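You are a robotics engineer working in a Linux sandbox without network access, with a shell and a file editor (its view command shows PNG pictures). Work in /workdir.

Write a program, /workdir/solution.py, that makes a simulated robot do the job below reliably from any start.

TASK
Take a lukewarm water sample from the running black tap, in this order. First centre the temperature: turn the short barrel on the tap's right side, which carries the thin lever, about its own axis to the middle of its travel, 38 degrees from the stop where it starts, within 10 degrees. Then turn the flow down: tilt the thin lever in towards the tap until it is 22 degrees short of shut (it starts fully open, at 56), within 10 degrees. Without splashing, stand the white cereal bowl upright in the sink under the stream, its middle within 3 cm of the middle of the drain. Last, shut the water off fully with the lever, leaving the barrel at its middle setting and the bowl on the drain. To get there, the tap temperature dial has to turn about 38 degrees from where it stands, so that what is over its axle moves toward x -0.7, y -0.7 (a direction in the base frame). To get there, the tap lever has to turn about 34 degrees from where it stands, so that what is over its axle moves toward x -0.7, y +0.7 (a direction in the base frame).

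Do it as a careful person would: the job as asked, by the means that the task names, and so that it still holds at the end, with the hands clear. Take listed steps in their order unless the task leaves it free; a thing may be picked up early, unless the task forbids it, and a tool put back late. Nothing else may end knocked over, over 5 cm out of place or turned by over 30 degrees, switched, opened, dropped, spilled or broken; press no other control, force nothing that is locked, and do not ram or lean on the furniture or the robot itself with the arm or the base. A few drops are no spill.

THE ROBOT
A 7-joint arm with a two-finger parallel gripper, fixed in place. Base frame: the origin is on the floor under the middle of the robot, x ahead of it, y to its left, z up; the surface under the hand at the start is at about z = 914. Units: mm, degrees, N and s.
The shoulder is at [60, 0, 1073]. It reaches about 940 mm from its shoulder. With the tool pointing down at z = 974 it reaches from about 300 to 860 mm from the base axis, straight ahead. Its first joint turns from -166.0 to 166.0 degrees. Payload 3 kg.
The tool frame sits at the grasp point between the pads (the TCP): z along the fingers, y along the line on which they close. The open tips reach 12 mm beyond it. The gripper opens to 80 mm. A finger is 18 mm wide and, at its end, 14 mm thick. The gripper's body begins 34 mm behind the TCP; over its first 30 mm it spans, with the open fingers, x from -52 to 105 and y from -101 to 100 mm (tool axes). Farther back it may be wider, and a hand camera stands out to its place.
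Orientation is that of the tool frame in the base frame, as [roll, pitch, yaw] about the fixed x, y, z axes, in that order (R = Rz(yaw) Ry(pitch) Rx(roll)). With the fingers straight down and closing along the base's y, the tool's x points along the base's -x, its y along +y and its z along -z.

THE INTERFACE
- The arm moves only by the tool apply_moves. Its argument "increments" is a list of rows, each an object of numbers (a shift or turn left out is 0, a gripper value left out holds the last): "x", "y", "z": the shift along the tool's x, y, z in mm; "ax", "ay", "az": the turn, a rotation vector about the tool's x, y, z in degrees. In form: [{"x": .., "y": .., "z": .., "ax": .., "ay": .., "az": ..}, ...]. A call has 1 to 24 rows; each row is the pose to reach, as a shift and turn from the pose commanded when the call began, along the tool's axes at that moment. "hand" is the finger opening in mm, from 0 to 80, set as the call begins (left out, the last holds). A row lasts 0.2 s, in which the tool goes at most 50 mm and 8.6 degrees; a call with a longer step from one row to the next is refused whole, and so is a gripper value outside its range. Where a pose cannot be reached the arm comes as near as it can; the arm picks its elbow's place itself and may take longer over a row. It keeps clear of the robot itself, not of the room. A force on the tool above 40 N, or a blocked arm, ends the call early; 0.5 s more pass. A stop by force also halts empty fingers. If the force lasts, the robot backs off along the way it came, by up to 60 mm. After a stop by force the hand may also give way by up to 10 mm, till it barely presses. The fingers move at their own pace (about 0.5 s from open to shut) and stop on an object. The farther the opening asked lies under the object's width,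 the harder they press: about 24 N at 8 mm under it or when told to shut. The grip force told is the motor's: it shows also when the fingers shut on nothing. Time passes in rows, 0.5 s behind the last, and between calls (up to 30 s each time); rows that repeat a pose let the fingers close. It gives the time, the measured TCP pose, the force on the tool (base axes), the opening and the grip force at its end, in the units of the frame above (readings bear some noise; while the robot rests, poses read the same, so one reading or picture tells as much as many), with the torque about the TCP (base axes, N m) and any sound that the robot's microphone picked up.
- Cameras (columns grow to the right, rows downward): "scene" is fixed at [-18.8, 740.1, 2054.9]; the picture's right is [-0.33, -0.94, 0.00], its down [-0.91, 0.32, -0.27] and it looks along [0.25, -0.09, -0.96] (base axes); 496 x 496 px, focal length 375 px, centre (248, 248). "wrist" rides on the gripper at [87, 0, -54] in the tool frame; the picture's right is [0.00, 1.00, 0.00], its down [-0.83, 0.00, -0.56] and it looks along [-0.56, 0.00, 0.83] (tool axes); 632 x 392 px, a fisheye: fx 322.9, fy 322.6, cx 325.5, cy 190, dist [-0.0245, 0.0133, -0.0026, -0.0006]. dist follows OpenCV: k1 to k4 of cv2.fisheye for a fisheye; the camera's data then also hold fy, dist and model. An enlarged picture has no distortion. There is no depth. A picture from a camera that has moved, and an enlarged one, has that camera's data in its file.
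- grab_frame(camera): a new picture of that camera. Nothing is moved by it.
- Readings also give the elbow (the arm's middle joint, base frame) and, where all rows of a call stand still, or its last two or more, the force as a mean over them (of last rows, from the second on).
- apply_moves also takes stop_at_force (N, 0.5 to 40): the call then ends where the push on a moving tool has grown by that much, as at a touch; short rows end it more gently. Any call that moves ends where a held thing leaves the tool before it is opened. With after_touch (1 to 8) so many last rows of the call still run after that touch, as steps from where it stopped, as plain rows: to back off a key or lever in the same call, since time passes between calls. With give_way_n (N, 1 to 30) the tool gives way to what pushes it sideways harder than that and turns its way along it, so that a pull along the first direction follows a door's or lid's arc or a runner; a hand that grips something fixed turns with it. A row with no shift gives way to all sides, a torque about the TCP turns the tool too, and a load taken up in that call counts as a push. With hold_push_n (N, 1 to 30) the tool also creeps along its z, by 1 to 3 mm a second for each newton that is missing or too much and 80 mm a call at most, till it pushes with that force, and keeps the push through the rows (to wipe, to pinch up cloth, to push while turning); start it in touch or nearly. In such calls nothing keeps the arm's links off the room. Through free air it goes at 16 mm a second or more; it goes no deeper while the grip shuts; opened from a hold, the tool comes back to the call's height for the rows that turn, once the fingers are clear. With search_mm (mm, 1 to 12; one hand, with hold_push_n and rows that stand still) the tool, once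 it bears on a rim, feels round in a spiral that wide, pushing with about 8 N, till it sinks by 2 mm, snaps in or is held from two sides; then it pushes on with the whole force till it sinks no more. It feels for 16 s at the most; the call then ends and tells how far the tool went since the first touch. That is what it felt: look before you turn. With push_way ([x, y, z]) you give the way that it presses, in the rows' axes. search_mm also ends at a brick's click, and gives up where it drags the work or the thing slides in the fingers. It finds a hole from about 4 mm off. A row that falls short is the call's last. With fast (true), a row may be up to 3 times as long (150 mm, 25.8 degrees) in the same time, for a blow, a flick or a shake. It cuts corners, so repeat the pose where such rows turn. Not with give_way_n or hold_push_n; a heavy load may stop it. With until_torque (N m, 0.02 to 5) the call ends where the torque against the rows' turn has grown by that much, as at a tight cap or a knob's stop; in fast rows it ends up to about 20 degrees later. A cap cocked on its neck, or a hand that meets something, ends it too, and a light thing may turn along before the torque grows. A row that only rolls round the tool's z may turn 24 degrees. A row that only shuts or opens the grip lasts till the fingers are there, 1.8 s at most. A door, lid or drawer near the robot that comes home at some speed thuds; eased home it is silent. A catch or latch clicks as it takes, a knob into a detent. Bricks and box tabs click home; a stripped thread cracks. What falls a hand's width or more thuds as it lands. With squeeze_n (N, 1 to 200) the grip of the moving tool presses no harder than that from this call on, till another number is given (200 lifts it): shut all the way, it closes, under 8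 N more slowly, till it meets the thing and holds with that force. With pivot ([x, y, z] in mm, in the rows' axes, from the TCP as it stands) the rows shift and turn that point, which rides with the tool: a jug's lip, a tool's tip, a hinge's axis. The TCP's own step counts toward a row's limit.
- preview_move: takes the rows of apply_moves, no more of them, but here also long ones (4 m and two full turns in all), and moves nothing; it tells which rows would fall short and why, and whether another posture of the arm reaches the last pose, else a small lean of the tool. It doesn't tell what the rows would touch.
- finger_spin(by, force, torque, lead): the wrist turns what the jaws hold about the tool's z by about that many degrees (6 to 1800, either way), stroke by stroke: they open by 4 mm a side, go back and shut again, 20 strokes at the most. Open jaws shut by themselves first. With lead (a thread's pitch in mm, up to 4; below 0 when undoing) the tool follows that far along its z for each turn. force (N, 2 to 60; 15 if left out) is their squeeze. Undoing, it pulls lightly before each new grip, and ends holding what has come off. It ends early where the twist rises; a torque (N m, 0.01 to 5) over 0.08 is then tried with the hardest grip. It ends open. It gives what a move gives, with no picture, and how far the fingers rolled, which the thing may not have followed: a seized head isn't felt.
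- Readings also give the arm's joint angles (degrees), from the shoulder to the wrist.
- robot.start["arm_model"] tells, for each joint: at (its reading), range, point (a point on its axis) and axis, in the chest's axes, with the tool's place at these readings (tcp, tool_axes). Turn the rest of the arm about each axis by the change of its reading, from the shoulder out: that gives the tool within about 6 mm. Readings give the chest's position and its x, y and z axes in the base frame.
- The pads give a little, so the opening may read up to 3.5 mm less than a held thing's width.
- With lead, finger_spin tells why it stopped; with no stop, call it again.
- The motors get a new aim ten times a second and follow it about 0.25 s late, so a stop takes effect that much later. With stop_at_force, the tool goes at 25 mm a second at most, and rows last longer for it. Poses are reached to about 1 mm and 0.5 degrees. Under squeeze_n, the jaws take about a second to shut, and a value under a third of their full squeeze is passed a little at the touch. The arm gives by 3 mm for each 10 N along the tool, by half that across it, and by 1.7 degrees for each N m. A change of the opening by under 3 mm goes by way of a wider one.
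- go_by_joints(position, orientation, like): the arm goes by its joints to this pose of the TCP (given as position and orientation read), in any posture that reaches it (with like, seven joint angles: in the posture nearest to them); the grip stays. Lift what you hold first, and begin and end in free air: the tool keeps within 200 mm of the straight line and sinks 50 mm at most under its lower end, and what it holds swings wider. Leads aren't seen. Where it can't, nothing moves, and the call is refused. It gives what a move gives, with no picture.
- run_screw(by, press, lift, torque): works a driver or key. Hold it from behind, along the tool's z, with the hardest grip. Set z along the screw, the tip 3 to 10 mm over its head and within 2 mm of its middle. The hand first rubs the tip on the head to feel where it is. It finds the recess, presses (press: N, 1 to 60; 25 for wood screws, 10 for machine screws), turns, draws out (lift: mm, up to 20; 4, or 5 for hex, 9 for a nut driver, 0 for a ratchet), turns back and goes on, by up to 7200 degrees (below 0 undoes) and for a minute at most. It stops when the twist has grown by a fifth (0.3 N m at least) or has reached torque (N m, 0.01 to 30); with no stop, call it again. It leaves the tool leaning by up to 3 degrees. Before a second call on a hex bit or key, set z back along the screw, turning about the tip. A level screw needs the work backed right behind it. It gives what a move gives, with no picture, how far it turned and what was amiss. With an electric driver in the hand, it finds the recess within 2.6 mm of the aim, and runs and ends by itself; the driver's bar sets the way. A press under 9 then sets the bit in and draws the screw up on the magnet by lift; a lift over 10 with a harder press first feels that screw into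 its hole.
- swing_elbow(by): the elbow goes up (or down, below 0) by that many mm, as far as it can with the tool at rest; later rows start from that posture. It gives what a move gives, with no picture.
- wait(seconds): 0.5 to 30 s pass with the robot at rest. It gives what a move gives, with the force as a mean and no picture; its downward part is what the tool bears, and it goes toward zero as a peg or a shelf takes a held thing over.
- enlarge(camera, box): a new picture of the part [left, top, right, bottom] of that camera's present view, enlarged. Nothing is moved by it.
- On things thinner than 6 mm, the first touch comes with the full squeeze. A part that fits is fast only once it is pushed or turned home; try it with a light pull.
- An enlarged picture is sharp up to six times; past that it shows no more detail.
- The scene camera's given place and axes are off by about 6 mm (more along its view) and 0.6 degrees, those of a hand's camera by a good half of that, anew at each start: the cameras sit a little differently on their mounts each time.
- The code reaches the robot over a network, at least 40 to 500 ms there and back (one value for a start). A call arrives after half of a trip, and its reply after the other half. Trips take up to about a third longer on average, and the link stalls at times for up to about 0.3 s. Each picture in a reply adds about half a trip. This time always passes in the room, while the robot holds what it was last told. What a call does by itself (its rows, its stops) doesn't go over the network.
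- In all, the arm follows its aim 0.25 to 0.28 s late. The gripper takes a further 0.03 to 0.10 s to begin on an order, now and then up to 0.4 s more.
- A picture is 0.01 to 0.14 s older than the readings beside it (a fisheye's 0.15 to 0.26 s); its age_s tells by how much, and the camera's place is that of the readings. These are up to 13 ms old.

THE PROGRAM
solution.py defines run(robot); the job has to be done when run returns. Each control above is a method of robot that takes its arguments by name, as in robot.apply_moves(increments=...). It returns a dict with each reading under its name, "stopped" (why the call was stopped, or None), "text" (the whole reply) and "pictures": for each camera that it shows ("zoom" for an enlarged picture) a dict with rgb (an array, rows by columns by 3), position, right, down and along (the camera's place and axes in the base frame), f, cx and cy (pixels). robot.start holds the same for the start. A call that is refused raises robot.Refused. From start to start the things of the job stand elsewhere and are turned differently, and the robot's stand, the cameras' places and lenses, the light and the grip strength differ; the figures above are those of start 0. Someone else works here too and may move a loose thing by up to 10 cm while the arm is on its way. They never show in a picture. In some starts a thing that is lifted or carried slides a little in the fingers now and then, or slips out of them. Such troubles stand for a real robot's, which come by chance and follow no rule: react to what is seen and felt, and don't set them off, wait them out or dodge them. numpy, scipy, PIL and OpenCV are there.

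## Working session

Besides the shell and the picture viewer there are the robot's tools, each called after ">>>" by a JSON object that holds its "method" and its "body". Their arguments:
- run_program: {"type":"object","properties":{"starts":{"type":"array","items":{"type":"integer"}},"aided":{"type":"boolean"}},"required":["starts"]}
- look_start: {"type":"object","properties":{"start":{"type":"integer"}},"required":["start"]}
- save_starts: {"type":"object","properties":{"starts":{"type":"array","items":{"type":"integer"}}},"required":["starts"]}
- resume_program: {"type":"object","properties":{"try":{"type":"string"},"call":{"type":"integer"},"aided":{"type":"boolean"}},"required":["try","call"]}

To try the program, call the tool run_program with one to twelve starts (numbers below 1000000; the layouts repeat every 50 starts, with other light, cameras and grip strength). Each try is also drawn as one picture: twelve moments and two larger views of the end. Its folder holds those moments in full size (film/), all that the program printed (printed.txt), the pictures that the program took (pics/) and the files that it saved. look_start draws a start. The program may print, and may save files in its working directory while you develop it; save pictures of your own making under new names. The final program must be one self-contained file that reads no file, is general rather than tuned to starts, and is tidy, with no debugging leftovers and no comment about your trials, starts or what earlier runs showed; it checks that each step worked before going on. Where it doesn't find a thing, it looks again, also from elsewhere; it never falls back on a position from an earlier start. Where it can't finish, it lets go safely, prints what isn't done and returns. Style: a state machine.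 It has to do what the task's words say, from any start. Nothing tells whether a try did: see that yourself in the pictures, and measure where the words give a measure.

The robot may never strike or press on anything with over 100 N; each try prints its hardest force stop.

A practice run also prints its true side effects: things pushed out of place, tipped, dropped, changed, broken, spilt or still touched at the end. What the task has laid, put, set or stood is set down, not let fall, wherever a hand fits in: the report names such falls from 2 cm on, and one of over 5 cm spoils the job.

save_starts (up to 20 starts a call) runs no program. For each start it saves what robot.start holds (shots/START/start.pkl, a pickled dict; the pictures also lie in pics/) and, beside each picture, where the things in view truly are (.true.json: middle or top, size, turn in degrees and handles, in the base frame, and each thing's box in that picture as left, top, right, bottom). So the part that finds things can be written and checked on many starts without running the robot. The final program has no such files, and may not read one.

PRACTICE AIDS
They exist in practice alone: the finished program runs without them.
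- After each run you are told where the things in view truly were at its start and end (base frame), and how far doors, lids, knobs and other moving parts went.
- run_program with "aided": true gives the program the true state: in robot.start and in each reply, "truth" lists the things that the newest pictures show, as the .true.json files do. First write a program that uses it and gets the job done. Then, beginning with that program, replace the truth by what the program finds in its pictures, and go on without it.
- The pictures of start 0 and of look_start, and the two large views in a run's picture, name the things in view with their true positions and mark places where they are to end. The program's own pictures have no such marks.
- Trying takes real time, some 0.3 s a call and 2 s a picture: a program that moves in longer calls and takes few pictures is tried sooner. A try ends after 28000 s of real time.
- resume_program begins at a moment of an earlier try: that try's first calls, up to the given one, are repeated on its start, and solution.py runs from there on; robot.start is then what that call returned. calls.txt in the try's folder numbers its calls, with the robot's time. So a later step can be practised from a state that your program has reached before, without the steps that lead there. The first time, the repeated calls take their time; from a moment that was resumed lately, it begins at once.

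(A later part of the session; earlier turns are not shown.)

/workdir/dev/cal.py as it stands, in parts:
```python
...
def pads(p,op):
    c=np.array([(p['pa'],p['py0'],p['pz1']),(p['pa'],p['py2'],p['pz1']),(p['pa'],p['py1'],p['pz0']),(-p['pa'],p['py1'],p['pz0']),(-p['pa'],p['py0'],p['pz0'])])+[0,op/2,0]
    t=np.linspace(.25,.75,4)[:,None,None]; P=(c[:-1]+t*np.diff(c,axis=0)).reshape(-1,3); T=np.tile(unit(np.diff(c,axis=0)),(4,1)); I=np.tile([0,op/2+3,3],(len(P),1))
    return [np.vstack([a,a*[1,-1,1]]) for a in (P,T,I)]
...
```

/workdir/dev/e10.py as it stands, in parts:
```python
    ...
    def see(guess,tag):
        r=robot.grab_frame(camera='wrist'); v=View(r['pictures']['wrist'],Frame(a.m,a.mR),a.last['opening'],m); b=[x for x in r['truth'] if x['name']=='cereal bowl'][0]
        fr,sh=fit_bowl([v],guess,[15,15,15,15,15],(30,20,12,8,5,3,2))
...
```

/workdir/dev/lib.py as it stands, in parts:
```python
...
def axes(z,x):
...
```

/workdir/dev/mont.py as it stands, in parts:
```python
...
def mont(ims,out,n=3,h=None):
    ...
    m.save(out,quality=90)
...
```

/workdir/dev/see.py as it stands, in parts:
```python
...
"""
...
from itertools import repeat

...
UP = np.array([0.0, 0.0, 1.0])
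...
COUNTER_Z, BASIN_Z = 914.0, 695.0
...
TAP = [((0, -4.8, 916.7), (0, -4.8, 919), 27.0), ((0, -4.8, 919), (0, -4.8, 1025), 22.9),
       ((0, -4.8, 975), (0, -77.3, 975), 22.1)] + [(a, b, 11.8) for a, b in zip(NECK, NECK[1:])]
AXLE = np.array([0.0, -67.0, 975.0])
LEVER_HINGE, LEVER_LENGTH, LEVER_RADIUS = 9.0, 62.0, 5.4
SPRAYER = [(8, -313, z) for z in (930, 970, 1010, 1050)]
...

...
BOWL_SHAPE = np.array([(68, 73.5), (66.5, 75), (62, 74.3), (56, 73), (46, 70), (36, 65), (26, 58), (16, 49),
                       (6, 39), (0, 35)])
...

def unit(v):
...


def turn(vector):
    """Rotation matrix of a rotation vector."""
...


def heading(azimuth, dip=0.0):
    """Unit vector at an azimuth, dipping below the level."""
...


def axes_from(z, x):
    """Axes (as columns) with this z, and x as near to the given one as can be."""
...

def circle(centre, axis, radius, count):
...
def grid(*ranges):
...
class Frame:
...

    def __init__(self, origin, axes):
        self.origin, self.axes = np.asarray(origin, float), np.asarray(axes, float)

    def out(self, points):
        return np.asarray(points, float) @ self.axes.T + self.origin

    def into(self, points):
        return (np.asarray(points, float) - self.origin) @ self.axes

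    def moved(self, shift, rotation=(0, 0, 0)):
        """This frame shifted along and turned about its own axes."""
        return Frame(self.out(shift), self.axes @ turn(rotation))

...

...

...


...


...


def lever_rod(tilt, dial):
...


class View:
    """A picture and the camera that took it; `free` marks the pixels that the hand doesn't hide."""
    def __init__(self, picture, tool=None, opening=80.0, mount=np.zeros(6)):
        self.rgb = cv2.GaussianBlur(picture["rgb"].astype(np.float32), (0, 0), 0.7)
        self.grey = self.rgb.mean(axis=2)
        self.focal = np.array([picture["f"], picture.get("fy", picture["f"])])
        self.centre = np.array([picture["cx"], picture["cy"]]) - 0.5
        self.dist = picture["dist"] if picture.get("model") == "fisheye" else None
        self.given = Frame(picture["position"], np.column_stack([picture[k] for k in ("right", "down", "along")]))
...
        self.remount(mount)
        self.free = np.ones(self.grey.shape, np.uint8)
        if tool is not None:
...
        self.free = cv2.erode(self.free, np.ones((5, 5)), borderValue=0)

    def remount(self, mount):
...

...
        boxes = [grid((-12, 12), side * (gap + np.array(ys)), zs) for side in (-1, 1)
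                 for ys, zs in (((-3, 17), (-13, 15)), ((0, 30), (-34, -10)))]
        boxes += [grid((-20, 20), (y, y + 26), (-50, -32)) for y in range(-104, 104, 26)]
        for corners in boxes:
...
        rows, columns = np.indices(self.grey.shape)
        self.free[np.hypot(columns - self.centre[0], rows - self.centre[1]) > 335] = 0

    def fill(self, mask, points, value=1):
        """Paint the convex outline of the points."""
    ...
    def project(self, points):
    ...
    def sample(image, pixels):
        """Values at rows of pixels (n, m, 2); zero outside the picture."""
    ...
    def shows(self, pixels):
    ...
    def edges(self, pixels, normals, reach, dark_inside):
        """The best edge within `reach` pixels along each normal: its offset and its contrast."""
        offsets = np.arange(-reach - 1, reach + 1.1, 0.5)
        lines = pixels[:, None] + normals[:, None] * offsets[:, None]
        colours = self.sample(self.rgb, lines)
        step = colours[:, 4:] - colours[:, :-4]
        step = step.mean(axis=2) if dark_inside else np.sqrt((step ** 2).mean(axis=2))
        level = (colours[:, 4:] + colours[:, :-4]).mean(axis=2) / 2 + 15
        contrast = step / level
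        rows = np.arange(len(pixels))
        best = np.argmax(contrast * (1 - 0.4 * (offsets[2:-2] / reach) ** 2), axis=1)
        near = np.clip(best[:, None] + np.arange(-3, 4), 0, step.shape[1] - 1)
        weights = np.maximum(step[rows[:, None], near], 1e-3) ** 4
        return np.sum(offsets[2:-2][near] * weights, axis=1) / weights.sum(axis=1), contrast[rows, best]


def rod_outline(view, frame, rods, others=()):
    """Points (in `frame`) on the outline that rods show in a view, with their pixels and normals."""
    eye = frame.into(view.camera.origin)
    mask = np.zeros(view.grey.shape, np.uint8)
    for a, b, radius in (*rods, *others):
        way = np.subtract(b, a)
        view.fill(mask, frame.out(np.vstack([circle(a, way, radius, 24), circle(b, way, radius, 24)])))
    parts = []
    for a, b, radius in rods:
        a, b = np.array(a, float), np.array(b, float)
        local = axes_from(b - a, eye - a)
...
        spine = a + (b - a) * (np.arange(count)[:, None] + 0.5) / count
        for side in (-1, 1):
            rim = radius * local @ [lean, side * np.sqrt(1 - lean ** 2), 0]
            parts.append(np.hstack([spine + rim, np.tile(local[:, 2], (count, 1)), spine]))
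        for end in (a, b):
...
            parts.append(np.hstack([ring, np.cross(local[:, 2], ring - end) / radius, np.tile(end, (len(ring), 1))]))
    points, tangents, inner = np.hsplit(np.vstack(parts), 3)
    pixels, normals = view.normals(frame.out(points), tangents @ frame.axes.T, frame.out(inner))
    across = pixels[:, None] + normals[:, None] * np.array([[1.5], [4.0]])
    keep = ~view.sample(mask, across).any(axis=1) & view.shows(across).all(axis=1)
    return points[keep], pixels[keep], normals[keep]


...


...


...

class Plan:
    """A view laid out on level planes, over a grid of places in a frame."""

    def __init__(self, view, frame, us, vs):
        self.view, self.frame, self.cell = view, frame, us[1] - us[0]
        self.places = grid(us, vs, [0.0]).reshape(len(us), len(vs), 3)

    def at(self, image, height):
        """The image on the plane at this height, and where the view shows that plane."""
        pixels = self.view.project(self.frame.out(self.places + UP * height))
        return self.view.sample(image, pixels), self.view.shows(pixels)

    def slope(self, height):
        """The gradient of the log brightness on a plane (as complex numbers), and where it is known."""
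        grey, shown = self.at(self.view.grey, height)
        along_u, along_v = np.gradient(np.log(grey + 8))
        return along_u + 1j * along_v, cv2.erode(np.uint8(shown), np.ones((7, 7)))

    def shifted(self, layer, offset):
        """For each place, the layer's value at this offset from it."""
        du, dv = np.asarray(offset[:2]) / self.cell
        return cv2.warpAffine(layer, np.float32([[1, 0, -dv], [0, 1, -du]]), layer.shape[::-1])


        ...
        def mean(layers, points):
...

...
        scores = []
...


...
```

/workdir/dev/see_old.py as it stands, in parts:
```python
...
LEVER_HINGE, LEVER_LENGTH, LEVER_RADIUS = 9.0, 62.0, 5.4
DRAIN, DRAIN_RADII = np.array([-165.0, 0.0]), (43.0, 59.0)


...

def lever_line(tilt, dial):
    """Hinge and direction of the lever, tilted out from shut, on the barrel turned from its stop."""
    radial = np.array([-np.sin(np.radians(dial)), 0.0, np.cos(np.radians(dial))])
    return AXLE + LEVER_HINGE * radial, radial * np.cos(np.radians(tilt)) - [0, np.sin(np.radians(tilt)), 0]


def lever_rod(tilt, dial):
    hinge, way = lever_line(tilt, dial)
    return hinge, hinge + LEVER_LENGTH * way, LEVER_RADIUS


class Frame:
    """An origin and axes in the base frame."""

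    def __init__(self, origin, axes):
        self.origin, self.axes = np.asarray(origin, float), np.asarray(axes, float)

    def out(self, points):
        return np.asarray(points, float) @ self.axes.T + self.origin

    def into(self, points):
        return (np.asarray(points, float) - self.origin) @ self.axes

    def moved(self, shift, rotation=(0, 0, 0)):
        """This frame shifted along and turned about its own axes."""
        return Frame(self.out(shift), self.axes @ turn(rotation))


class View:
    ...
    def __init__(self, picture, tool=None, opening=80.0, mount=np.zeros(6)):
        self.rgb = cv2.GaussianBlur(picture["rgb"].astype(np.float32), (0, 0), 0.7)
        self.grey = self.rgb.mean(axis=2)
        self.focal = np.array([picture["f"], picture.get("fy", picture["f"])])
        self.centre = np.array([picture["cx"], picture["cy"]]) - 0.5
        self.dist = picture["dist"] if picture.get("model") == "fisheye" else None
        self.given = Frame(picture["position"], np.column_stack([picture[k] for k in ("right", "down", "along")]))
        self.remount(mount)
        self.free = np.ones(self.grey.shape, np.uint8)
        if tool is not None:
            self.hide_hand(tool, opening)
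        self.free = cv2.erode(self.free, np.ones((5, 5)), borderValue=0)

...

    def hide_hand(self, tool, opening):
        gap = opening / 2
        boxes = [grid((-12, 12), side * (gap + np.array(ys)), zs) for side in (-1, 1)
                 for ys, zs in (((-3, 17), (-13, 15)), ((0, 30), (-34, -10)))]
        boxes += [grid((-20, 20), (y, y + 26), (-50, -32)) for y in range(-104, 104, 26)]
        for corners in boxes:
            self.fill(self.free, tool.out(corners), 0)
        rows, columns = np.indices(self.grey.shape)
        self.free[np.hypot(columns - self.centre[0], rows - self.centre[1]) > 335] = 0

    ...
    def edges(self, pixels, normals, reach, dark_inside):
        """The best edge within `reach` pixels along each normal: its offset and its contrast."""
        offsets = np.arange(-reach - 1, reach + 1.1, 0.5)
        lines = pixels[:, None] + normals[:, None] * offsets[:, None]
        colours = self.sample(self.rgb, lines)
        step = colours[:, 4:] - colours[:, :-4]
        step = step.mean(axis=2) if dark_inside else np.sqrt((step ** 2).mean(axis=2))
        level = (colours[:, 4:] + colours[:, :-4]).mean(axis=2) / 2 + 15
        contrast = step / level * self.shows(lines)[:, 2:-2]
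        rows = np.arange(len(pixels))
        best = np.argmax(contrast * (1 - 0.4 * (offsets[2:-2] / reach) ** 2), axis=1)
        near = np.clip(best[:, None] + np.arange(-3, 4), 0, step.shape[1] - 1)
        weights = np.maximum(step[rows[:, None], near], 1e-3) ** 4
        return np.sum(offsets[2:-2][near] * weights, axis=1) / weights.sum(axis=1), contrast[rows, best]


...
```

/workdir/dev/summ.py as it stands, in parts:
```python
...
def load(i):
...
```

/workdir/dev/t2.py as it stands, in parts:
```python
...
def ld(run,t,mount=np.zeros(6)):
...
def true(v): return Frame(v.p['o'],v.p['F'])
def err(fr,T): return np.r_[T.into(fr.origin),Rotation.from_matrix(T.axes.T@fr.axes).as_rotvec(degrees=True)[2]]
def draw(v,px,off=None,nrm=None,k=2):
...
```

```bash
cd /workdir; cp dev/see.py dev/see_old.py; python3 - <<'E'
s=open('dev/see.py').read()
head=s[:s.index('def rod_outline')]
head=head.replace('''DRAIN, DRAIN_RADII = np.array([-165.0, 0.0]), (43.0, 59.0)
''','''SPRAYER = [(8, -313, z) for z in (930, 970, 1010, 1050)]
DRAIN, DRAIN_RADIUS = np.array([-164.5, -4.5]), 58.0

# The bowl's outside as (height, radius), from the rim down, and a finger pad's outline in the tool frame.
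BOWL_SHAPE = np.array([(68, 73.5), (66.5, 75), (62, 74.3), (56, 73), (46, 70), (36, 65), (26, 58), (16, 49),
                       (6, 39), (0, 35)])
RIM_HEIGHT, RIM_RADIUS = 66.5, 75.0
PAD = np.array([(9.6, 0.8, 8.4), (9.6, 9.0, 8.4), (9.6, 8.9, -5.6), (-9.6, 8.9, -5.6), (-9.6, 0.8, -5.6)])
''')
head=head.replace('''def lever_line(tilt, dial):
    """Hinge and direction of the lever, tilted out from shut, on the barrel turned from its stop."""
    radial = np.array([-np.sin(np.radians(dial)), 0.0, np.cos(np.radians(dial))])
    return AXLE + LEVER_HINGE * radial, radial * np.cos(np.radians(tilt)) - [0, np.sin(np.radians(tilt)), 0]


def lever_rod(tilt, dial):
    hinge, way = lever_line(tilt, dial)
    return hinge, hinge + LEVER_LENGTH * way, LEVER_RADIUS


''','')
head=head.replace('''        return Frame(self.out(shift), self.axes @ turn(rotation))

''','''        return Frame(self.out(shift), self.axes @ turn(rotation))

    def __matmul__(self, other):
        return Frame(self.out(other.origin), self.axes @ other.axes)

    def inverse(self):
        return Frame(self.into(np.zeros(3)), self.axes.T)

    def tilt(self):
        return np.degrees(np.arccos(np.clip(self.axes[2, 2], -1, 1)))


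def spot(u, v, z):
    return Frame([u, v, z], np.eye(3))


def lever_frame(tilt, dial):
    """The lever (along z, from its hinge) when tilted out from shut, on the barrel turned from its stop."""
    return spot(*AXLE).moved([0, 0, 0], [0, -dial, 0]).moved(LEVER_HINGE * UP, [tilt, 0, 0])


def lever_rod(tilt, dial):
    return *lever_frame(tilt, dial).out([0 * UP, LEVER_LENGTH * UP]), LEVER_RADIUS

''')
head=head.replace('"""An origin and axes in the base frame."""','"""An origin and axes (as columns)."""')
head=head.replace('''        self.remount(mount)
        self.free''','''        self.tool, self.opening = tool, opening
        self.remount(mount)
        self.free''')
head=head.replace("            self.hide_hand(tool, opening)","            self.hide_hand()").replace('''    def hide_hand(self, tool, opening):
        gap = opening / 2''','''    def hide_hand(self):
        gap = self.opening / 2''').replace("self.fill(self.free, tool.out(corners), 0)","self.fill(self.free, self.tool.out(corners), 0)")
head=head.replace("contrast = step / level * self.shows(lines)[:, 2:-2]","contrast = step / level")
plan=s[s.index('class Plan'):].replace('SPRAYER = [(8, -313, z) for z in (930, 970, 1010, 1050)]\n\n\n','')
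body='''def rod_outline(view, frame, rods, others=()):
    """Points (in `frame`) on the outline that rods show in a view, with their pixels and normals."""
    eye = frame.into(view.camera.origin)
    mask = np.zeros(view.grey.shape, np.uint8)
    for a, b, radius in (*rods, *others):
        way = np.subtract(b, a)
        view.fill(mask, frame.out(np.vstack([circle(a, way, radius, 24), circle(b, way, radius, 24)])))
    parts = []
    for a, b, radius in rods:
        a, b = np.array(a, float), np.array(b, float)
        local = axes_from(b - a, eye - a)
        lean = min(radius / np.dot(eye - a, local[:, 0]), 1.0)
        count = max(1, int(np.linalg.norm(b - a) / min(5, radius / 2)))
        spine = a + (b - a) * (np.arange(count)[:, None] + 0.5) / count
        for side in (-1, 1):
            rim = radius * local @ [lean, side * np.sqrt(1 - lean ** 2), 0]
            parts.append(np.hstack([spine + rim, np.tile(local[:, 2], (count, 1)), spine]))
        for end in (a, b):
            ring = circle(end, b - a, radius, int(radius) + 14)
            parts.append(np.hstack([ring, np.cross(local[:, 2], ring - end) / radius, np.tile(end, (len(ring), 1))]))
    points, tangents, inner = np.hsplit(np.vstack(parts), 3)
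    pixels, normals = view.normals(frame.out(points), tangents @ frame.axes.T, frame.out(inner))
    across = pixels[:, None] + normals[:, None] * np.array([[1.5], [4.0]])
    keep = ~view.sample(mask, across).any(axis=1) & view.shows(across).all(axis=1)
    return points[keep], pixels[keep], normals[keep]


def tap_outline(view, sink, lever):
    return rod_outline(view, sink, TAP, [lever_rod(*lever)])


def lever_outline(view, sink, lever):
    """The lever's outline, with its points in the lever's own frame."""
    points, pixels, normals = rod_outline(view, sink, [lever_rod(*lever)], TAP[1:4])
    return lever_frame(*lever).into(points), pixels, normals


def pad_outline(view, tool):
    gap = np.array([0, view.opening / 2, 0])
    sides = np.diff(PAD, axis=0)
    points = (gap + PAD[:-1] + np.linspace(0.25, 0.75, 4)[:, None, None] * sides).reshape(-1, 3)
    points, tangents, inner = (np.vstack([one, one * [1, -1, 1]]) for one in (
        points, np.tile(unit(sides), (4, 1)), np.tile(gap + [0, 3, 3], (len(points), 1))))
    return points, *view.normals(tool.out(points), tangents @ tool.axes.T, tool.out(inner))


def bowl_outline(view, bowl, count=90):
    surface = np.vstack([circle(UP * height, UP, radius, 72) for height, radius in BOWL_SHAPE])
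    eye = bowl.into(view.camera.origin)
    middle = UP * RIM_HEIGHT * 0.6
    seen = (surface - eye) @ axes_from(middle - eye, np.cross(middle - eye, [1, 0.3, 0.1]))
    flat = seen[:, :2] / np.maximum(seen[:, 2:], 1.0)
    hull = cv2.convexHull(flat.astype(np.float32), returnPoints=False)[:, 0]
    hull = np.r_[hull, hull[0]]
    run = np.r_[0, np.cumsum(np.linalg.norm(np.diff(flat[hull], axis=0), axis=1))]
    points = np.column_stack([np.interp(np.arange(count) / count * run[-1], run, c) for c in surface[hull].T])
    tangents = unit(np.roll(points, -1, axis=0) - np.roll(points, 1, axis=0))
    pixels, normals = view.normals(bowl.out(points), tangents @ bowl.axes.T, bowl.out(middle))
    keep = view.shows(pixels[:, None] + normals[:, None] * np.array([[-3.0], [3.0]])).all(axis=1)
    return points[keep], pixels[keep], normals[keep]


def fit_outlines(parts, start, spread, reaches, dark):
    """Fit numbers x, each within about its `spread` of 0, so that outlines lie on edges in pictures.

    parts(x) lists (view, frame, outline function).  Edges are sought within each of `reaches` pixels in turn.
    Returns x, and for each part the share of its outline that was found where it belongs."""
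    x, spread = np.array(start, float), np.array(spread, float)

    def misses(x):
        return [np.sum((view.project(frame.out(points)) - found) * normals, axis=1)
                for (view, frame, _), (points, found, normals, _) in zip(parts(x), matches)]

    def soft_misses(x):
        miss = np.concatenate(misses(x)) * 4 / reach
        return np.r_[np.sign(miss) * np.sqrt(np.log1p(miss ** 2)) * weights * reach / 4, x / spread]

    for reach in reaches:
        matches = []
        for view, frame, outline in parts(x):
            points, pixels, normals = outline(view, frame)
            offsets, contrast = view.edges(pixels, normals, reach, dark) if len(points) else (np.zeros(0),) * 2
            matches.append((points, pixels + normals * offsets[:, None], normals,
                            np.clip(contrast / (0.4 if dark else 0.15), 0, 1)))
        weights = np.concatenate([match[3] for match in matches])
        x = least_squares(soft_misses, x, x_scale=spread, max_nfev=12).x
    return x, [np.sum((np.abs(miss) < 1.4) & (match[3] > 0.3)) / max(len(miss), 25)
               for miss, match in zip(misses(x), matches)]


def dark_contrast(view, pixels, normals, gap):
    """How much darker it is inside than outside each of several outlines (n, m, 2); 0 to 1."""
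    inside, outside = (view.sample(view.grey, pixels + side * gap * normals) + 8 for side in (-1, 1))
    return np.mean(np.clip(np.log(outside / inside), -0.3, 0.8) * view.shows(pixels), axis=1) / 0.8


def snap_to_tap(view, sink, lever):
    """Search round a rough sink frame for the place where the tap's outline fits the view best."""
    for span, yaws, gap in ((56, np.arange(-6, 7, 3.0), 4), (9, np.arange(-4, 4.5, 1.0), 2.5)):
        points, _, normals = tap_outline(view, sink, lever)
        if len(points) < 60:
            return sink, 0.0
        shifts = grid(np.linspace(-span, span, 21), np.linspace(-span, span, 21), [0.0])
        scores = np.array([dark_contrast(view, view.project(sink.out(shifts[:, None] + points @ turn(UP * yaw).T)),
                                         normals, gap) for yaw in yaws])
        k, n = np.unravel_index(scores.argmax(), scores.shape)
        sink = sink.moved(shifts[n], UP * yaws[k])
    return sink, scores.max()


def fit_mount(view):
    """A first estimate of the hand camera's mounting error, from where it shows the finger pads."""
    def parts(x):
        view.remount(x)
        return [(view, view.tool, pad_outline)]

    fits = [fit_outlines(parts, [*shift, 0, 0, 0], MOUNT_SPREAD, (10, 5, 2), True)
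            for shift in grid([-3, 3], [-3, 3], [-4, 4])]
    return max(fits, key=lambda fit: fit[1][0] - 0.01 * np.sum((fit[0] / MOUNT_SPREAD) ** 2))[0]


def fit_tap(views, sink, lever, mount):
    """Fit the sink frame and the hand camera's mounting error to the tap and the pads in several views.

    Returns both, and the least share of the tap's outline that any view shows where it belongs."""
    level = Frame([*sink.origin[:2], 0.0], sink.axes)

    def parts(x):
        for view in views:
            view.remount(x[4:])
        return [(view, level.moved(x[:3], UP * x[3]), partial(tap_outline, lever=lever)) for view in views] + [
            (view, view.tool, pad_outline) for view in views]

    x, shares = fit_outlines(parts, [0, 0, sink.origin[2], 0, *mount], [30, 30, 1, 5, *MOUNT_SPREAD],
                             (10, 6, 4, 2, 2), True)
    return level.moved(x[:3], UP * x[3]), x[4:], min(shares[:len(views)])


def fit_lever(view, sink):
    """The lever's tilt and the barrel's turn as a view shows them, and the share of the lever's outline found."""
    def contrast(lever):
        _, pixels, normals = lever_outline(view, sink, lever)
        return dark_contrast(view, pixels[None], normals, 3)[0] * min(len(pixels), 30) if len(pixels) else 0.0

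    rough = max(grid(np.arange(0, 57, 7.0), np.arange(0, 76, 7.5)), key=contrast)

    def parts(x):
        frame, lever = sink.moved(x[2:]), rough + x[:2]
        return [(view, frame @ lever_frame(*lever), lambda view, _: lever_outline(view, frame, lever)),
                (view, frame, partial(tap_outline, lever=lever))]

    x, shares = fit_outlines(parts, np.zeros(5), [15, 15, 1, 1, 1], (8, 5, 3, 2), True)
    return rough + x[:2], shares[0]


def fit_bowl(view, bowl, spread, reaches):
    """Fit the bowl's frame (at its foot) to its outline; `spread` is how far it may be off, in shift and tilt.

    Returns the frame and the share of the outline that was found where it belongs."""
    def place(x):
        return bowl.moved(x[:3] + RIM_HEIGHT * UP, [*x[3:], 0]).moved(-RIM_HEIGHT * UP)

    x, shares = fit_outlines(lambda x: [(view, place(x), bowl_outline)], np.zeros(5), spread, reaches, False)
    return place(x), shares[0]


'''
head=head.replace('from itertools import repeat','from functools import partial\nfrom itertools import repeat').replace('''PAD = np.array(''','''MOUNT_SPREAD = np.array([3, 3, 4, 0.3, 0.3, 0.3])
PAD = np.array(''')
tail='''

def find_drain(view, sink):
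    """The drain's middle in the sink frame, from the thin dark line round its flange, and that line's contrast."""
    ring = heading(np.arange(0, 360, 3.0))
    middle, best = np.array([*DRAIN, BASIN_Z]), 0.0
    for span, step, width in ((16, 1.0, 2.5), (2, 0.25, 2.0)):
        across = np.arange(-span, span + step / 2, step)
        tries = middle + grid(across, across, [0.0])
        scores = []
        for radius in DRAIN_RADIUS + np.array([-1.0, 0.0, 1.0]):
            pixels = [view.project(sink.out(tries[:, None] + ring * (radius + k * width))) for k in (-1, 0, 1, 2)]
            inner, line, outer, floor = (np.log(view.sample(view.grey, p) + 8) for p in pixels)
            ridge = np.clip(outer - line, -0.1, 0.15) + 0.5 * np.clip(inner - line, -0.1, 0.15)
            scores.append(np.mean((ridge - np.minimum(np.abs(floor - outer), 0.1)) * view.shows(pixels[1]), axis=1))
        scores = np.max(scores, axis=0)
        middle, best = tries[scores.argmax()], scores.max()
    return middle[:2], best


def find_rims(view, sink, us, vs, foot, count):
    """Places within these ranges where a white disc as wide as the bowl's rim shows, best first."""
    margin = RIM_RADIUS + 30
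    plan = Plan(view, sink, *(np.arange(low - margin, high + margin, 4.0) for low, high in (us, vs)))
    white, shown = plan.at(np.log(view.rgb.min(axis=2) + 8), foot + RIM_HEIGHT)
    white, shown = cv2.GaussianBlur(white, (0, 0), 0.8), cv2.erode(np.float32(shown), np.ones((7, 7)))
    score = np.zeros_like(white)
    for way in heading(np.arange(0, 360, 10.0)):
        deep, inner, outer = (plan.shifted(white, way * (RIM_RADIUS + k)) for k in (-22, -8, 9))
        step = np.clip(inner - outer, -0.3, 0.5) - np.minimum(np.abs(deep - inner), 0.3)
        score += step * plan.shifted(shown, way * RIM_RADIUS)
    peaks = (score == cv2.dilate(score, np.ones((11, 11)))) & (score > 1.5)
    return [spot(u, v, foot) for u, v, _ in plan.places[peaks][np.argsort(-score[peaks])[:count]]]
'''
open('dev/see.py','w').write(head+body+plan+tail)
E
cat > dev/t10.py <<'E'
from t2 import *
from summ import load
import json
J=json.load(open('dev/cal.json'))
for run in ('012_start6','012_start4'):
    V={t:ld(run,t) for t in ('A','D','0a','C')}; T=true(V['A']); t0=time.time()
    m=fit_mount(V['A']); V['A'].remount(m); print('mount',m,np.array(J['m'][run.split('start')[1]]),time.time()-t0); t0=time.time()
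    s,sc=snap_to_tap(V['A'],T.moved([30,-25,0],[0,0,4]),(56,0)); print('snap',err(s,T),sc,time.time()-t0)
    for names in (['A'],['A','D'],['A','D','0a']):
        t0=time.time(); s,m,sh=fit_tap([V[n] for n in names],s,(56,0),m); print(names,err(s,T),m,sh,round(time.time()-t0,2))
    for t in ('D','0a','0d','1a','1d','X','2a','2d'):
        v=ld(run,t,m); t0=time.time(); l,sh=fit_lever(v,s); print(t,l,[v.p['true'][n]['now'] for n in ('tap lever','tap temperature dial')],round(sh,2),round(time.time()-t0,2))
    for t in ('A','B','C','U','1a'):
        v=ld(run,t,m); t0=time.time(); c,sc=find_drain(v,s); print('drain',t,c,round(sc,3),round(time.time()-t0,2))
for s in range(36):
    d,t,F,o=load(s); v=View(d['pictures']['scene']); S=Frame(o,F); b=S.into(t['cereal bowl']['centre']); t0=time.time()
    w=View(d['pictures']['wrist'],Frame(d['position'],Rotation.from_euler('xyz',d['orientation'],degrees=True).as_matrix()))
    r=[fit_bowl(v,S@c,[10,10,1,1,1],(3,2)) for c in find_rims(v,S,(-520,0),(-900,-420),914,3)]
    t1=time.time()-t0
    print(s,[((S.into(f.origin)-b)[:2].round().tolist(),round(float(sh),2)) for f,sh in r],round(t1,2),'mount',fit_mount(w)-J['m'][str(s)][:6])
E
python3 dev/t10.py
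```

```text
mount [ 1.59  2.34  0.8  -0.06  0.09  0.09] [ 1.12  1.72  0.49 -0.19 -0.02  0.12  1.5  -0.6   0.   -0.16] 0.2484903335571289
snap [-2.49 -1.05  0.   -0.  ] 0.9615275 0.43504881858825684
['A'] [ 2.49  1.94  0.24 -0.26] [ 1.84  2.15  1.19 -0.24  0.04  0.06] 0.9652605459057072 0.21
['A', 'D'] [ 1.15  0.93  0.47 -0.2 ] [ 2.21  1.98  0.31 -0.2   0.02  0.14] 0.965 0.38
['A', 'D', '0a'] [ 1.33 -0.34 -0.37 -0.19] [ 1.84  2.34  0.71 -0.09 -0.08  0.11] 0.8688524590163934 0.55
D [55.99 -1.15] [56.0, 0.0] 0.98 0.35
0a [19.1   8.08] [56.0, 0.0] 0.28 0.36
0d [56.43 37.56] [56.0, 37.6] 1.0 0.34
1a [34.08 73.02] [56.0, 37.6] 0.4 0.37
1d [21.38 37.81] [21.0, 37.9] 1.0 0.34
X [21.59 37.93] [21.0, 37.9] 1.0 0.34
2a [23.95 65.59] [21.0, 37.9] 0.36 0.37
2d [10.29 47.76] [0.2, 37.8] 0.68 0.35
drain A [-166.25   -6.5 ] 0.002 0.23
drain B [-165.5   -4. ] 0.022 0.22
drain C [-164.25   -5.  ] 0.016 0.21
drain U [-166.5    -5.25] 0.06 0.17
drain 1a [-163.    -5.5] 0.04 0.16
mount [ 1.41 -0.92 -0.71  0.01  0.03 -0.02] [ 1.49 -0.13 -0.23  0.19  0.07  0.12  0.76  0.72  0.   -0.26] 0.10667014122009277
snap [ 3.97  3.23  0.   -1.  ] 0.97358024 0.24111437797546387
['A'] [ 2.38  1.94  0.56 -0.34] [ 1.41 -1.09 -0.64 -0.09  0.03 -0.03] 0.9602977667493796 0.11
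['A', 'D'] [ 1.76  2.46  0.94 -0.1 ] [ 1.23 -1.07 -0.53 -0.11  0.13  0.04] 0.9629629629629629 0.17
['A', 'D', '0a'] [ 0.97  2.27  0.6  -0.09] [ 1.18 -0.99 -0.72 -0.03  0.17  0.02] 0.9101123595505618 0.25
D [56.27 -1.84] [56.0, 0.0] 1.0 0.19
0a [-1.14  1.58] [56.0, 0.0] 0.48 0.18
0d [56.39 38.33] [56.0, 38.2] 1.0 0.18
1a [50.09 63.55] [56.0, 38.2] 0.2 0.19
1d [21.47 37.82] [21.0, 37.7] 1.0 0.17
X [21.61 37.96] [21.0, 37.7] 1.0 0.26
2a [33.78 75.47] [21.0, 37.7] 0.22 0.21
2d [-2.83 34.78] [0.0, 37.7] 0.76 0.28
drain A [-166.25   -4.5 ] -0.003 0.21
drain B [-164.75   -3.75] -0.0 0.21
drain C [-164.25   -4.75] 0.009 0.22
drain U [-164.5   -5. ] 0.062 0.21
drain 1a [-163.     -4.75] 0.021 0.2
0 [([-1.0, -19.0], 1.0), ([18.0, -223.0], 0.63), ([-263.0, 308.0], 0.53)] 0.12 mount [-0.   -0.    0.08 -0.02 -0.01 -0.02]
1 [([-17.0, 3.0], 0.86), ([-83.0, 231.0], 0.49), ([-113.0, -177.0], 0.42)] 0.14 mount [-0.01 -0.04 -0.02 -0.01  0.   -0.  ]
2 [([-7.0, -3.0], 0.98), ([381.0, -111.0], 0.39), ([-256.0, 54.0], 0.62)] 0.14 mount [-3.6   2.91  7.23 -0.02 -0.19 -0.14]
3 [([-1.0, 9.0], 1.0), ([-326.0, -169.0], 0.43), ([-327.0, -7.0], 0.4)] 0.13 mount [-0.45  0.21 -0.34  0.16  0.23 -0.05]
4 [([-87.0, 74.0], 0.26), ([-125.0, 130.0], 0.4), ([-146.0, 161.0], 0.18)] 0.13 mount [-0.09 -0.42  0.03 -0.19 -0.03 -0.12]
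5 [([-2.0, 3.0], 0.8), ([-153.0, -188.0], 0.36), ([-156.0, -242.0], 0.33)] 0.13 mount [-0.01  0.06  0.12  0.01  0.01  0.  ]
6 [([-4.0, -17.0], 1.0), ([-185.0, 276.0], 0.38), ([-287.0, -36.0], 0.46)] 0.13 mount [-0.12  0.13 -0.36  0.16  0.03 -0.04]
7 [([-1.0, -8.0], 1.0), ([-378.0, 91.0], 0.31), ([-405.0, 154.0], 0.28)] 0.12 mount [ 0.01 -0.01 -0.03  0.    0.   -0.01]
8 [([-1.0, -2.0], 1.0), ([-347.0, -134.0], 0.61), ([-408.0, -209.0], 0.34)] 0.12 mount [ 0.    0.02 -0.08  0.02 -0.   -0.  ]
9 [([2.0, 9.0], 0.81), ([521.0, -2.0], 0.62), ([-153.0, 256.0], 0.39)] 0.1 mount [ 0.    0.09  0.11  0.03 -0.    0.  ]
10 [([-4.0, 12.0], 1.0), ([250.0, -398.0], 0.6), ([-381.0, 78.0], 0.33)] 0.12 mount [-0.01 -0.    0.05 -0.    0.01  0.01]
11 [([-20.0, 0.0], 0.98), ([-233.0, 103.0], 0.33), ([-136.0, -312.0], 0.63)] 0.11 mount [-0.01  0.05  0.1  -0.    0.01  0.  ]
12 [([4.0, 8.0], 0.99), ([-198.0, -381.0], 0.53), ([170.0, -172.0], 0.58)] 0.1 mount [ 0.    0.06  0.13  0.    0.   -0.  ]
13 [([7.0, -0.0], 0.99), ([222.0, -420.0], 0.68), ([-316.0, -129.0], 0.38)] 0.09 mount [ 0.   -0.03 -0.02 -0.01  0.    0.  ]
14 [([7.0, 7.0], 0.96), ([64.0, 172.0], 0.3), ([432.0, 137.0], 0.68)] 0.1 mount [-0.05  0.02  0.03  0.01  0.01  0.01]
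15 [([-10.0, 14.0], 0.91), ([-62.0, -152.0], 0.64), ([-29.0, 194.0], 0.42)] 0.09 mount [ 0.   -0.02 -0.03  0.   -0.   -0.01]
16 [([18.0, -36.0], 1.0), ([-174.0, 96.0], 0.47), ([-131.0, 66.0], 0.41)] 0.09 mount [-0.    0.07  0.09  0.   -0.   -0.01]
17 [([4.0, 10.0], 0.91), ([-112.0, 280.0], 0.49), ([-112.0, 233.0], 0.58)] 0.12 mount [ 0.01  0.08  0.12  0.02 -0.    0.  ]
18 [([3.0, -1.0], 0.71), ([25.0, -224.0], 0.37), ([230.0, -297.0], 0.41)] 0.12 mount [-0.   -0.01 -0.02 -0.    0.    0.01]
19 [([11.0, 13.0], 0.94), ([-302.0, 94.0], 0.34), ([-284.0, -251.0], 0.41)] 0.12 mount [ 3.69  2.52  7.48 -0.02  0.07 -0.12]
20 [([1.0, 13.0], 1.0), ([-196.0, -353.0], 0.42), ([-332.0, -148.0], 0.63)] 0.12 mount [-3.81  2.87  7.23 -0.02 -0.15 -0.04]
21 [([-5.0, 0.0], 1.0), ([-144.0, -201.0], 0.53), ([-133.0, -242.0], 0.62)] 0.12 mount [ 0.    0.01  0.08 -0.01  0.   -0.  ]
22 [([-3.0, 4.0], 0.99), ([-106.0, -190.0], 0.62), ([325.0, -11.0], 0.74)] 0.09 mount [-0.01 -0.01  0.09 -0.01  0.   -0.  ]
23 [([-5.0, -8.0], 0.99), ([-80.0, 297.0], 0.52), ([-87.0, -288.0], 0.47)] 0.1 mount [-0.01 -0.03 -0.16  0.01  0.   -0.  ]
24 [([12.0, -4.0], 1.0), ([366.0, -98.0], 0.53), ([-268.0, 208.0], 0.48)] 0.08 mount [ 0.   -0.02 -0.11  0.01  0.    0.01]
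25 [([2.0, -9.0], 1.0), ([252.0, -266.0], 0.52), ([-125.0, -228.0], 0.63)] 0.08 mount [ 0.   -0.02 -0.01 -0.   -0.   -0.  ]
26 [([3.0, -8.0], 1.0), ([72.0, 187.0], 0.33), ([51.0, 265.0], 0.37)] 0.1 mount [ 0.02  0.03 -0.09  0.01  0.02  0.05]
27 [([-12.0, 8.0], 0.99), ([338.0, 59.0], 0.59), ([-212.0, -329.0], 0.64)] 0.09 mount [-0.   -0.04 -0.08 -0.    0.    0.01]
28 [([1.0, -4.0], 1.0), ([-315.0, -218.0], 0.63), ([-346.0, -42.0], 0.43)] 0.08 mount [-0.   -0.01 -0.07  0.02  0.    0.  ]
29 [([14.0, -5.0], 1.0), ([-291.0, 72.0], 0.47), ([-156.0, -369.0], 0.47)] 0.08 mount [ 0.03  0.1   0.21  0.   -0.03 -0.02]
30 [([2.0, -7.0], 1.0), ([291.0, 171.0], 0.37), ([109.0, 173.0], 0.43)] 0.12 mount [-0.    0.03  0.06  0.01  0.    0.01]
31 [([1.0, 2.0], 1.0), ([-139.0, 86.0], 0.53), ([-130.0, 129.0], 0.38)] 0.09 mount [ 0.01  0.01  0.04 -0.   -0.01  0.  ]
32 [([-4.0, -11.0], 1.0), ([-385.0, -137.0], 0.39), ([-388.0, 109.0], 0.49)] 0.11 mount [-0.    0.01  0.04 -0.   -0.   -0.01]
33 [([-8.0, 2.0], 1.0), ([-295.0, -227.0], 0.51), ([-286.0, -253.0], 0.58)] 0.13 mount [-0.05 -0.14  0.05 -0.03  0.03  0.07]
34 [([3.0, 0.0], 1.0), ([-251.0, -246.0], 0.52), ([108.0, 290.0], 0.46)] 0.13 mount [ 0.04  0.06  0.18 -0.01 -0.01  0.04]
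35 [([8.0, 9.0], 1.0), ([-176.0, -187.0], 0.36), ([-189.0, 55.0], 0.3)] 0.13 mount [-0.2  -3.6   6.62  0.12 -0.04 -0.08]
```

```bash
cd /workdir; cat > dev/t11.py <<'E'
from t2 import *
from summ import load
import json
J=json.load(open('dev/cal.json')); out=[]
for s in (2,19,20,35):
    d,t,F,o=load(s)
    w=View(d['pictures']['wrist'],Frame(d['position'],Rotation.from_euler('xyz',d['orientation'],degrees=True).as_matrix())); w.p=d['pictures']['wrist']; w.free[:]=1
    for m in (fit_mount(w),np.array(J['m'][str(s)][:6])):
        w.remount(m); P,px,nr=pad_outline(w,w.tool); im=draw(w,px,k=3); out.append(np.hstack([im[750:1080,420:700],im[750:1080,1270:1550]])); print(s,m)
mont(out,'dev/a.jpg',2)
E
python3 dev/t11.py
```

```text
2 [-3.1  -3.39  1.34  0.06 -0.12 -0.04]
2 [ 0.5  -6.31 -5.89  0.08  0.07  0.1 ]
19 [ 2.03 -0.24  6.85  0.04  0.07 -0.05]
19 [-1.66 -2.76 -0.63  0.06 -0.    0.07]
20 [-4.13  1.75  8.31  0.03 -0.12  0.01]
20 [-0.32 -1.12  1.08  0.05  0.03  0.05]
35 [-1.96 -3.93  2.13  0.09 -0.05 -0.  ]
35 [-1.76 -0.34 -4.5  -0.02 -0.01  0.07]
```

View /workdir/dev/a.jpg

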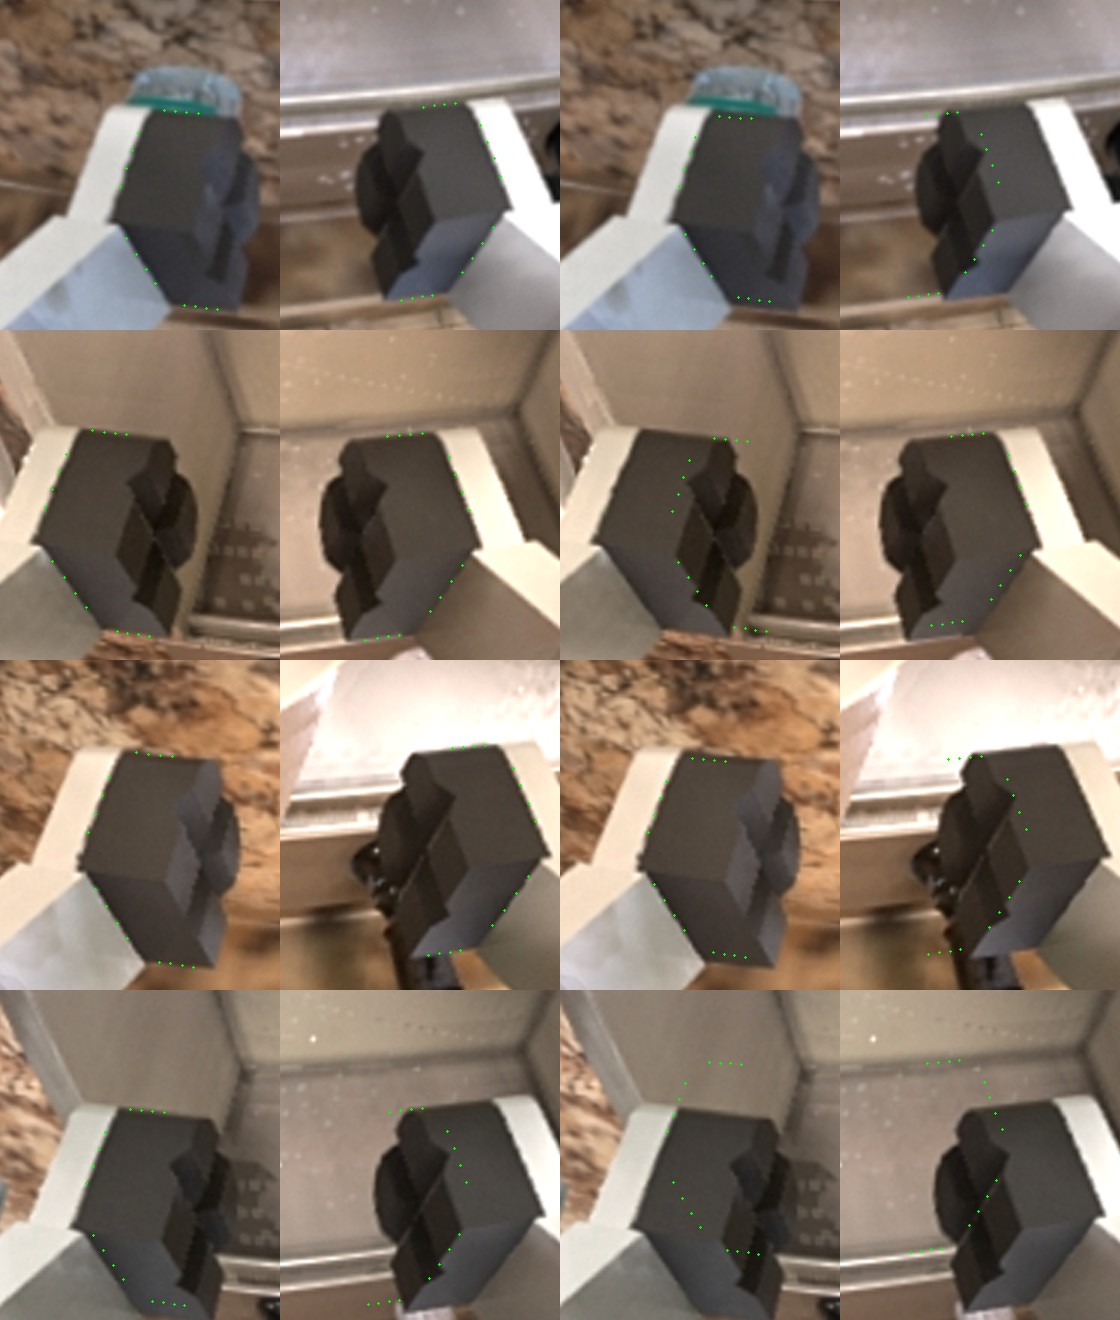

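```bash
cd /workdir; python3 - <<'E'
s=open('dev/see.py').read()
a=s.index('def fit_mount'); b=s.index('def fit_tap')
s=s[:a]+'''def fit_mount(view):
    """A first estimate of the hand camera's mounting error, from where it shows the finger pads."""
    def parts(x):
        view.remount(x)
        return [(view, view.tool, pad_outline)]

    view.remount(np.zeros(6))
    points, _, normals = pad_outline(view, view.tool)
    shifts = grid(np.arange(-10, 10.5), np.arange(-10, 10.5), np.arange(-16, 17, 2.0))
    pixels = view.project(view.tool.out(points) - (shifts @ view.given.axes.T)[:, None])
    shift = shifts[darker_inside(view, pixels, normals, 3).mean(axis=1).argmax()]
    return fit_outlines(parts, [*shift, 0, 0, 0], MOUNT_SPREAD, (6, 4, 2), True)[0]


'''+s[b:]
a=s.index('def dark_contrast'); b=s.index('def snap_to_tap')
s=s[:a]+'''def darker_inside(view, pixels, normals, gap):
    """How much darker it is just inside than just outside each point of several outlines (n, m, 2); up to 1."""
    inside, outside = (view.sample(view.grey, pixels + side * gap * normals) + 8 for side in (-1, 1))
    return np.clip(np.log(outside / inside), -0.3, 0.8) / 0.8


'''+s[b:]
s=s.replace('''        scores = np.array([dark_contrast(view, view.project(sink.out(shifts[:, None] + points @ turn(UP * yaw).T)),
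                                         normals, gap) for yaw in yaws])
''','''        tries = (view.project(sink.out(shifts[:, None] + points @ turn(UP * yaw).T)) for yaw in yaws)
        scores = np.array([np.mean(darker_inside(view, p, normals, gap) * view.shows(p), axis=1) for p in tries])
''')
s=s.replace("return dark_contrast(view, pixels[None], normals, 3)[0] * min(len(pixels), 30) if len(pixels) else 0.0","return darker_inside(view, pixels[None], normals, 3).mean() * min(len(pixels), 30) if len(pixels) else 0.0")
open('dev/see.py','w').write(s)
E
cat > dev/t11.py <<'E'
from t2 import *
from summ import load
M=[]
for s in range(36):
    d,t,F,o=load(s)
    w=View(d['pictures']['wrist'],Frame(d['position'],Rotation.from_euler('xyz',d['orientation'],degrees=True).as_matrix())); t0=time.time()
    m=fit_mount(w); w.remount(m); P,px,nr=pad_outline(w,w.tool); off,c=w.edges(px,nr,3,True); M.append(m); print(s,m[:3],np.mean((abs(off)<1.2)&(c>.1)).round(2),end=' | ')
print(np.mean(M,0),np.std(M,0),time.time()-t0)
E
python3 dev/t11.py
```

```text
0 [0.31 0.36 6.27] 1.0 | 1 [0.89 1.49 0.3 ] 1.0 | 2 [-3.1  -3.39  1.34] 0.88 | 3 [ 4.76 -4.62 -3.73] 0.41 | 4 [ 1.4  -0.55 -0.21] 0.94 | 5 [-2.25  2.99  1.69] 0.91 | 6 [1.   1.85 0.13] 1.0 | 7 [-3.73 -3.38 -1.03] 0.88 | 8 [  1.47   3.71 -10.29] 1.0 | 9 [-1.07  0.69 -5.2 ] 1.0 | 10 [ 0.25 -2.84  1.85] 0.88 | 11 [-0.34 -1.72  3.36] 0.88 | 12 [-0.19 -1.18  3.86] 1.0 | 13 [-0.04  0.6   0.26] 1.0 | 14 [ 0.06 -0.58 -4.59] 0.88 | 15 [-2.04  0.   -1.25] 0.91 | 16 [ 5.72 -7.06 -9.2 ] 0.47 | 17 [ 0.04 -0.62 -0.35] 1.0 | 18 [ 1.7   0.34 -0.85] 1.0 | 19 [ 2.03 -0.24  6.85] 0.97 | 20 [-4.13  1.75  8.31] 0.88 | 21 [-0.06  1.19  5.25] 0.94 | 22 [-1.77  0.01  4.82] 0.94 | 23 [ 0.92  0.32 -8.78] 0.97 | 24 [ 0.21  0.52 -5.7 ] 0.91 | 25 [-5.13 -0.01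 -0.91] 0.94 | 26 [-4.03 -1.5   0.98] 0.88 | 27 [-0.84  1.54 -2.97] 1.0 | 28 [ 0.28 -4.57 -6.11] 0.84 | 29 [-0.34  1.99  7.09] 0.91 | 30 [-1.81 -2.63 -1.29] 0.78 | 31 [2.09 2.03 3.32] 0.97 | 32 [-2.64  2.29  0.67] 0.88 | 33 [0.49 3.02 5.93] 0.88 | 34 [ 1.99 -1.28  6.52] 0.91 | 35 [-5.35 -1.51  9.09] 0.94 | [-0.37 -0.3   0.43  0.01 -0.03 -0.02] [2.41 2.34 4.92 0.05 0.07 0.12] 0.062485456466674805
```

```bash
cd /workdir; python3 - <<'E'
s=open('dev/see.py').read()
s=s.replace('''    shift = shifts[darker_inside(view, pixels, normals, 3).mean(axis=1).argmax()]
    return fit_outlines(parts, [*shift, 0, 0, 0], MOUNT_SPREAD, (6, 4, 2), True)[0]
''','''    ranked = shifts[np.argsort(-darker_inside(view, pixels, normals, 4).mean(axis=1))]
    fits = [fit_outlines(parts, [*shift, 0, 0, 0], MOUNT_SPREAD, (8, 4, 2), True) for shift in ranked[:20]]
    return max(fits, key=lambda fit: fit[1])[0]
''')
open('dev/see.py','w').write(s)
E
python3 dev/t11.py
```

```text
0 [0.31 0.36 6.27] 1.0 | 1 [0.89 1.49 0.3 ] 1.0 | 2 [-3.1  -3.39  1.34] 0.88 | 3 [ 1.01 -1.74  2.69] 0.62 | 4 [ 1.4  -0.55 -0.21] 0.94 | 5 [-2.25  2.99  1.69] 0.91 | 6 [1.   1.85 0.13] 1.0 | 7 [-3.73 -3.38 -1.03] 0.88 | 8 [  1.47   3.71 -10.29] 1.0 | 9 [-1.07  0.69 -5.2 ] 1.0 | 10 [ 0.25 -2.84  1.86] 0.88 | 11 [-0.34 -1.72  3.37] 0.88 | 12 [-0.19 -1.18  3.86] 1.0 | 13 [-0.04  0.6   0.26] 1.0 | 14 [ 0.06 -0.58 -4.59] 0.88 | 15 [-2.04  0.01 -1.25] 0.91 | 16 [ 1.38 -3.86 -0.78] 0.69 | 17 [ 0.05 -0.61 -0.35] 1.0 | 18 [ 1.7   0.35 -0.84] 1.0 | 19 [ 2.03 -0.24  6.84] 0.97 | 20 [-4.13  1.75  8.31] 0.88 | 21 [-0.06  1.19  5.25] 0.94 | 22 [-1.77  0.01  4.81] 0.94 | 23 [ 0.92  0.32 -8.78] 0.97 | 24 [ 0.21  0.53 -5.7 ] 0.91 | 25 [-5.13 -0.02 -0.91] 0.94 | 26 [-4.03 -1.5   0.98] 0.88 | 27 [-0.85  1.54 -2.97] 1.0 | 28 [ 0.28 -4.56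 -6.11] 0.81 | 29 [-0.34  1.99  7.09] 0.91 | 30 [-1.81 -2.64 -1.3 ] 0.78 | 31 [2.09 2.02 3.32] 0.97 | 32 [-2.64  2.3   0.68] 0.88 | 33 [0.49 3.02 5.93] 0.88 | 34 [ 1.99 -1.28  6.52] 0.91 | 35 [-5.35 -1.51  9.09] 0.94 | [-0.59 -0.14  0.84  0.01 -0.03 -0.01] [2.04 2.02 4.6  0.04 0.07 0.13] 0.5668573379516602
```

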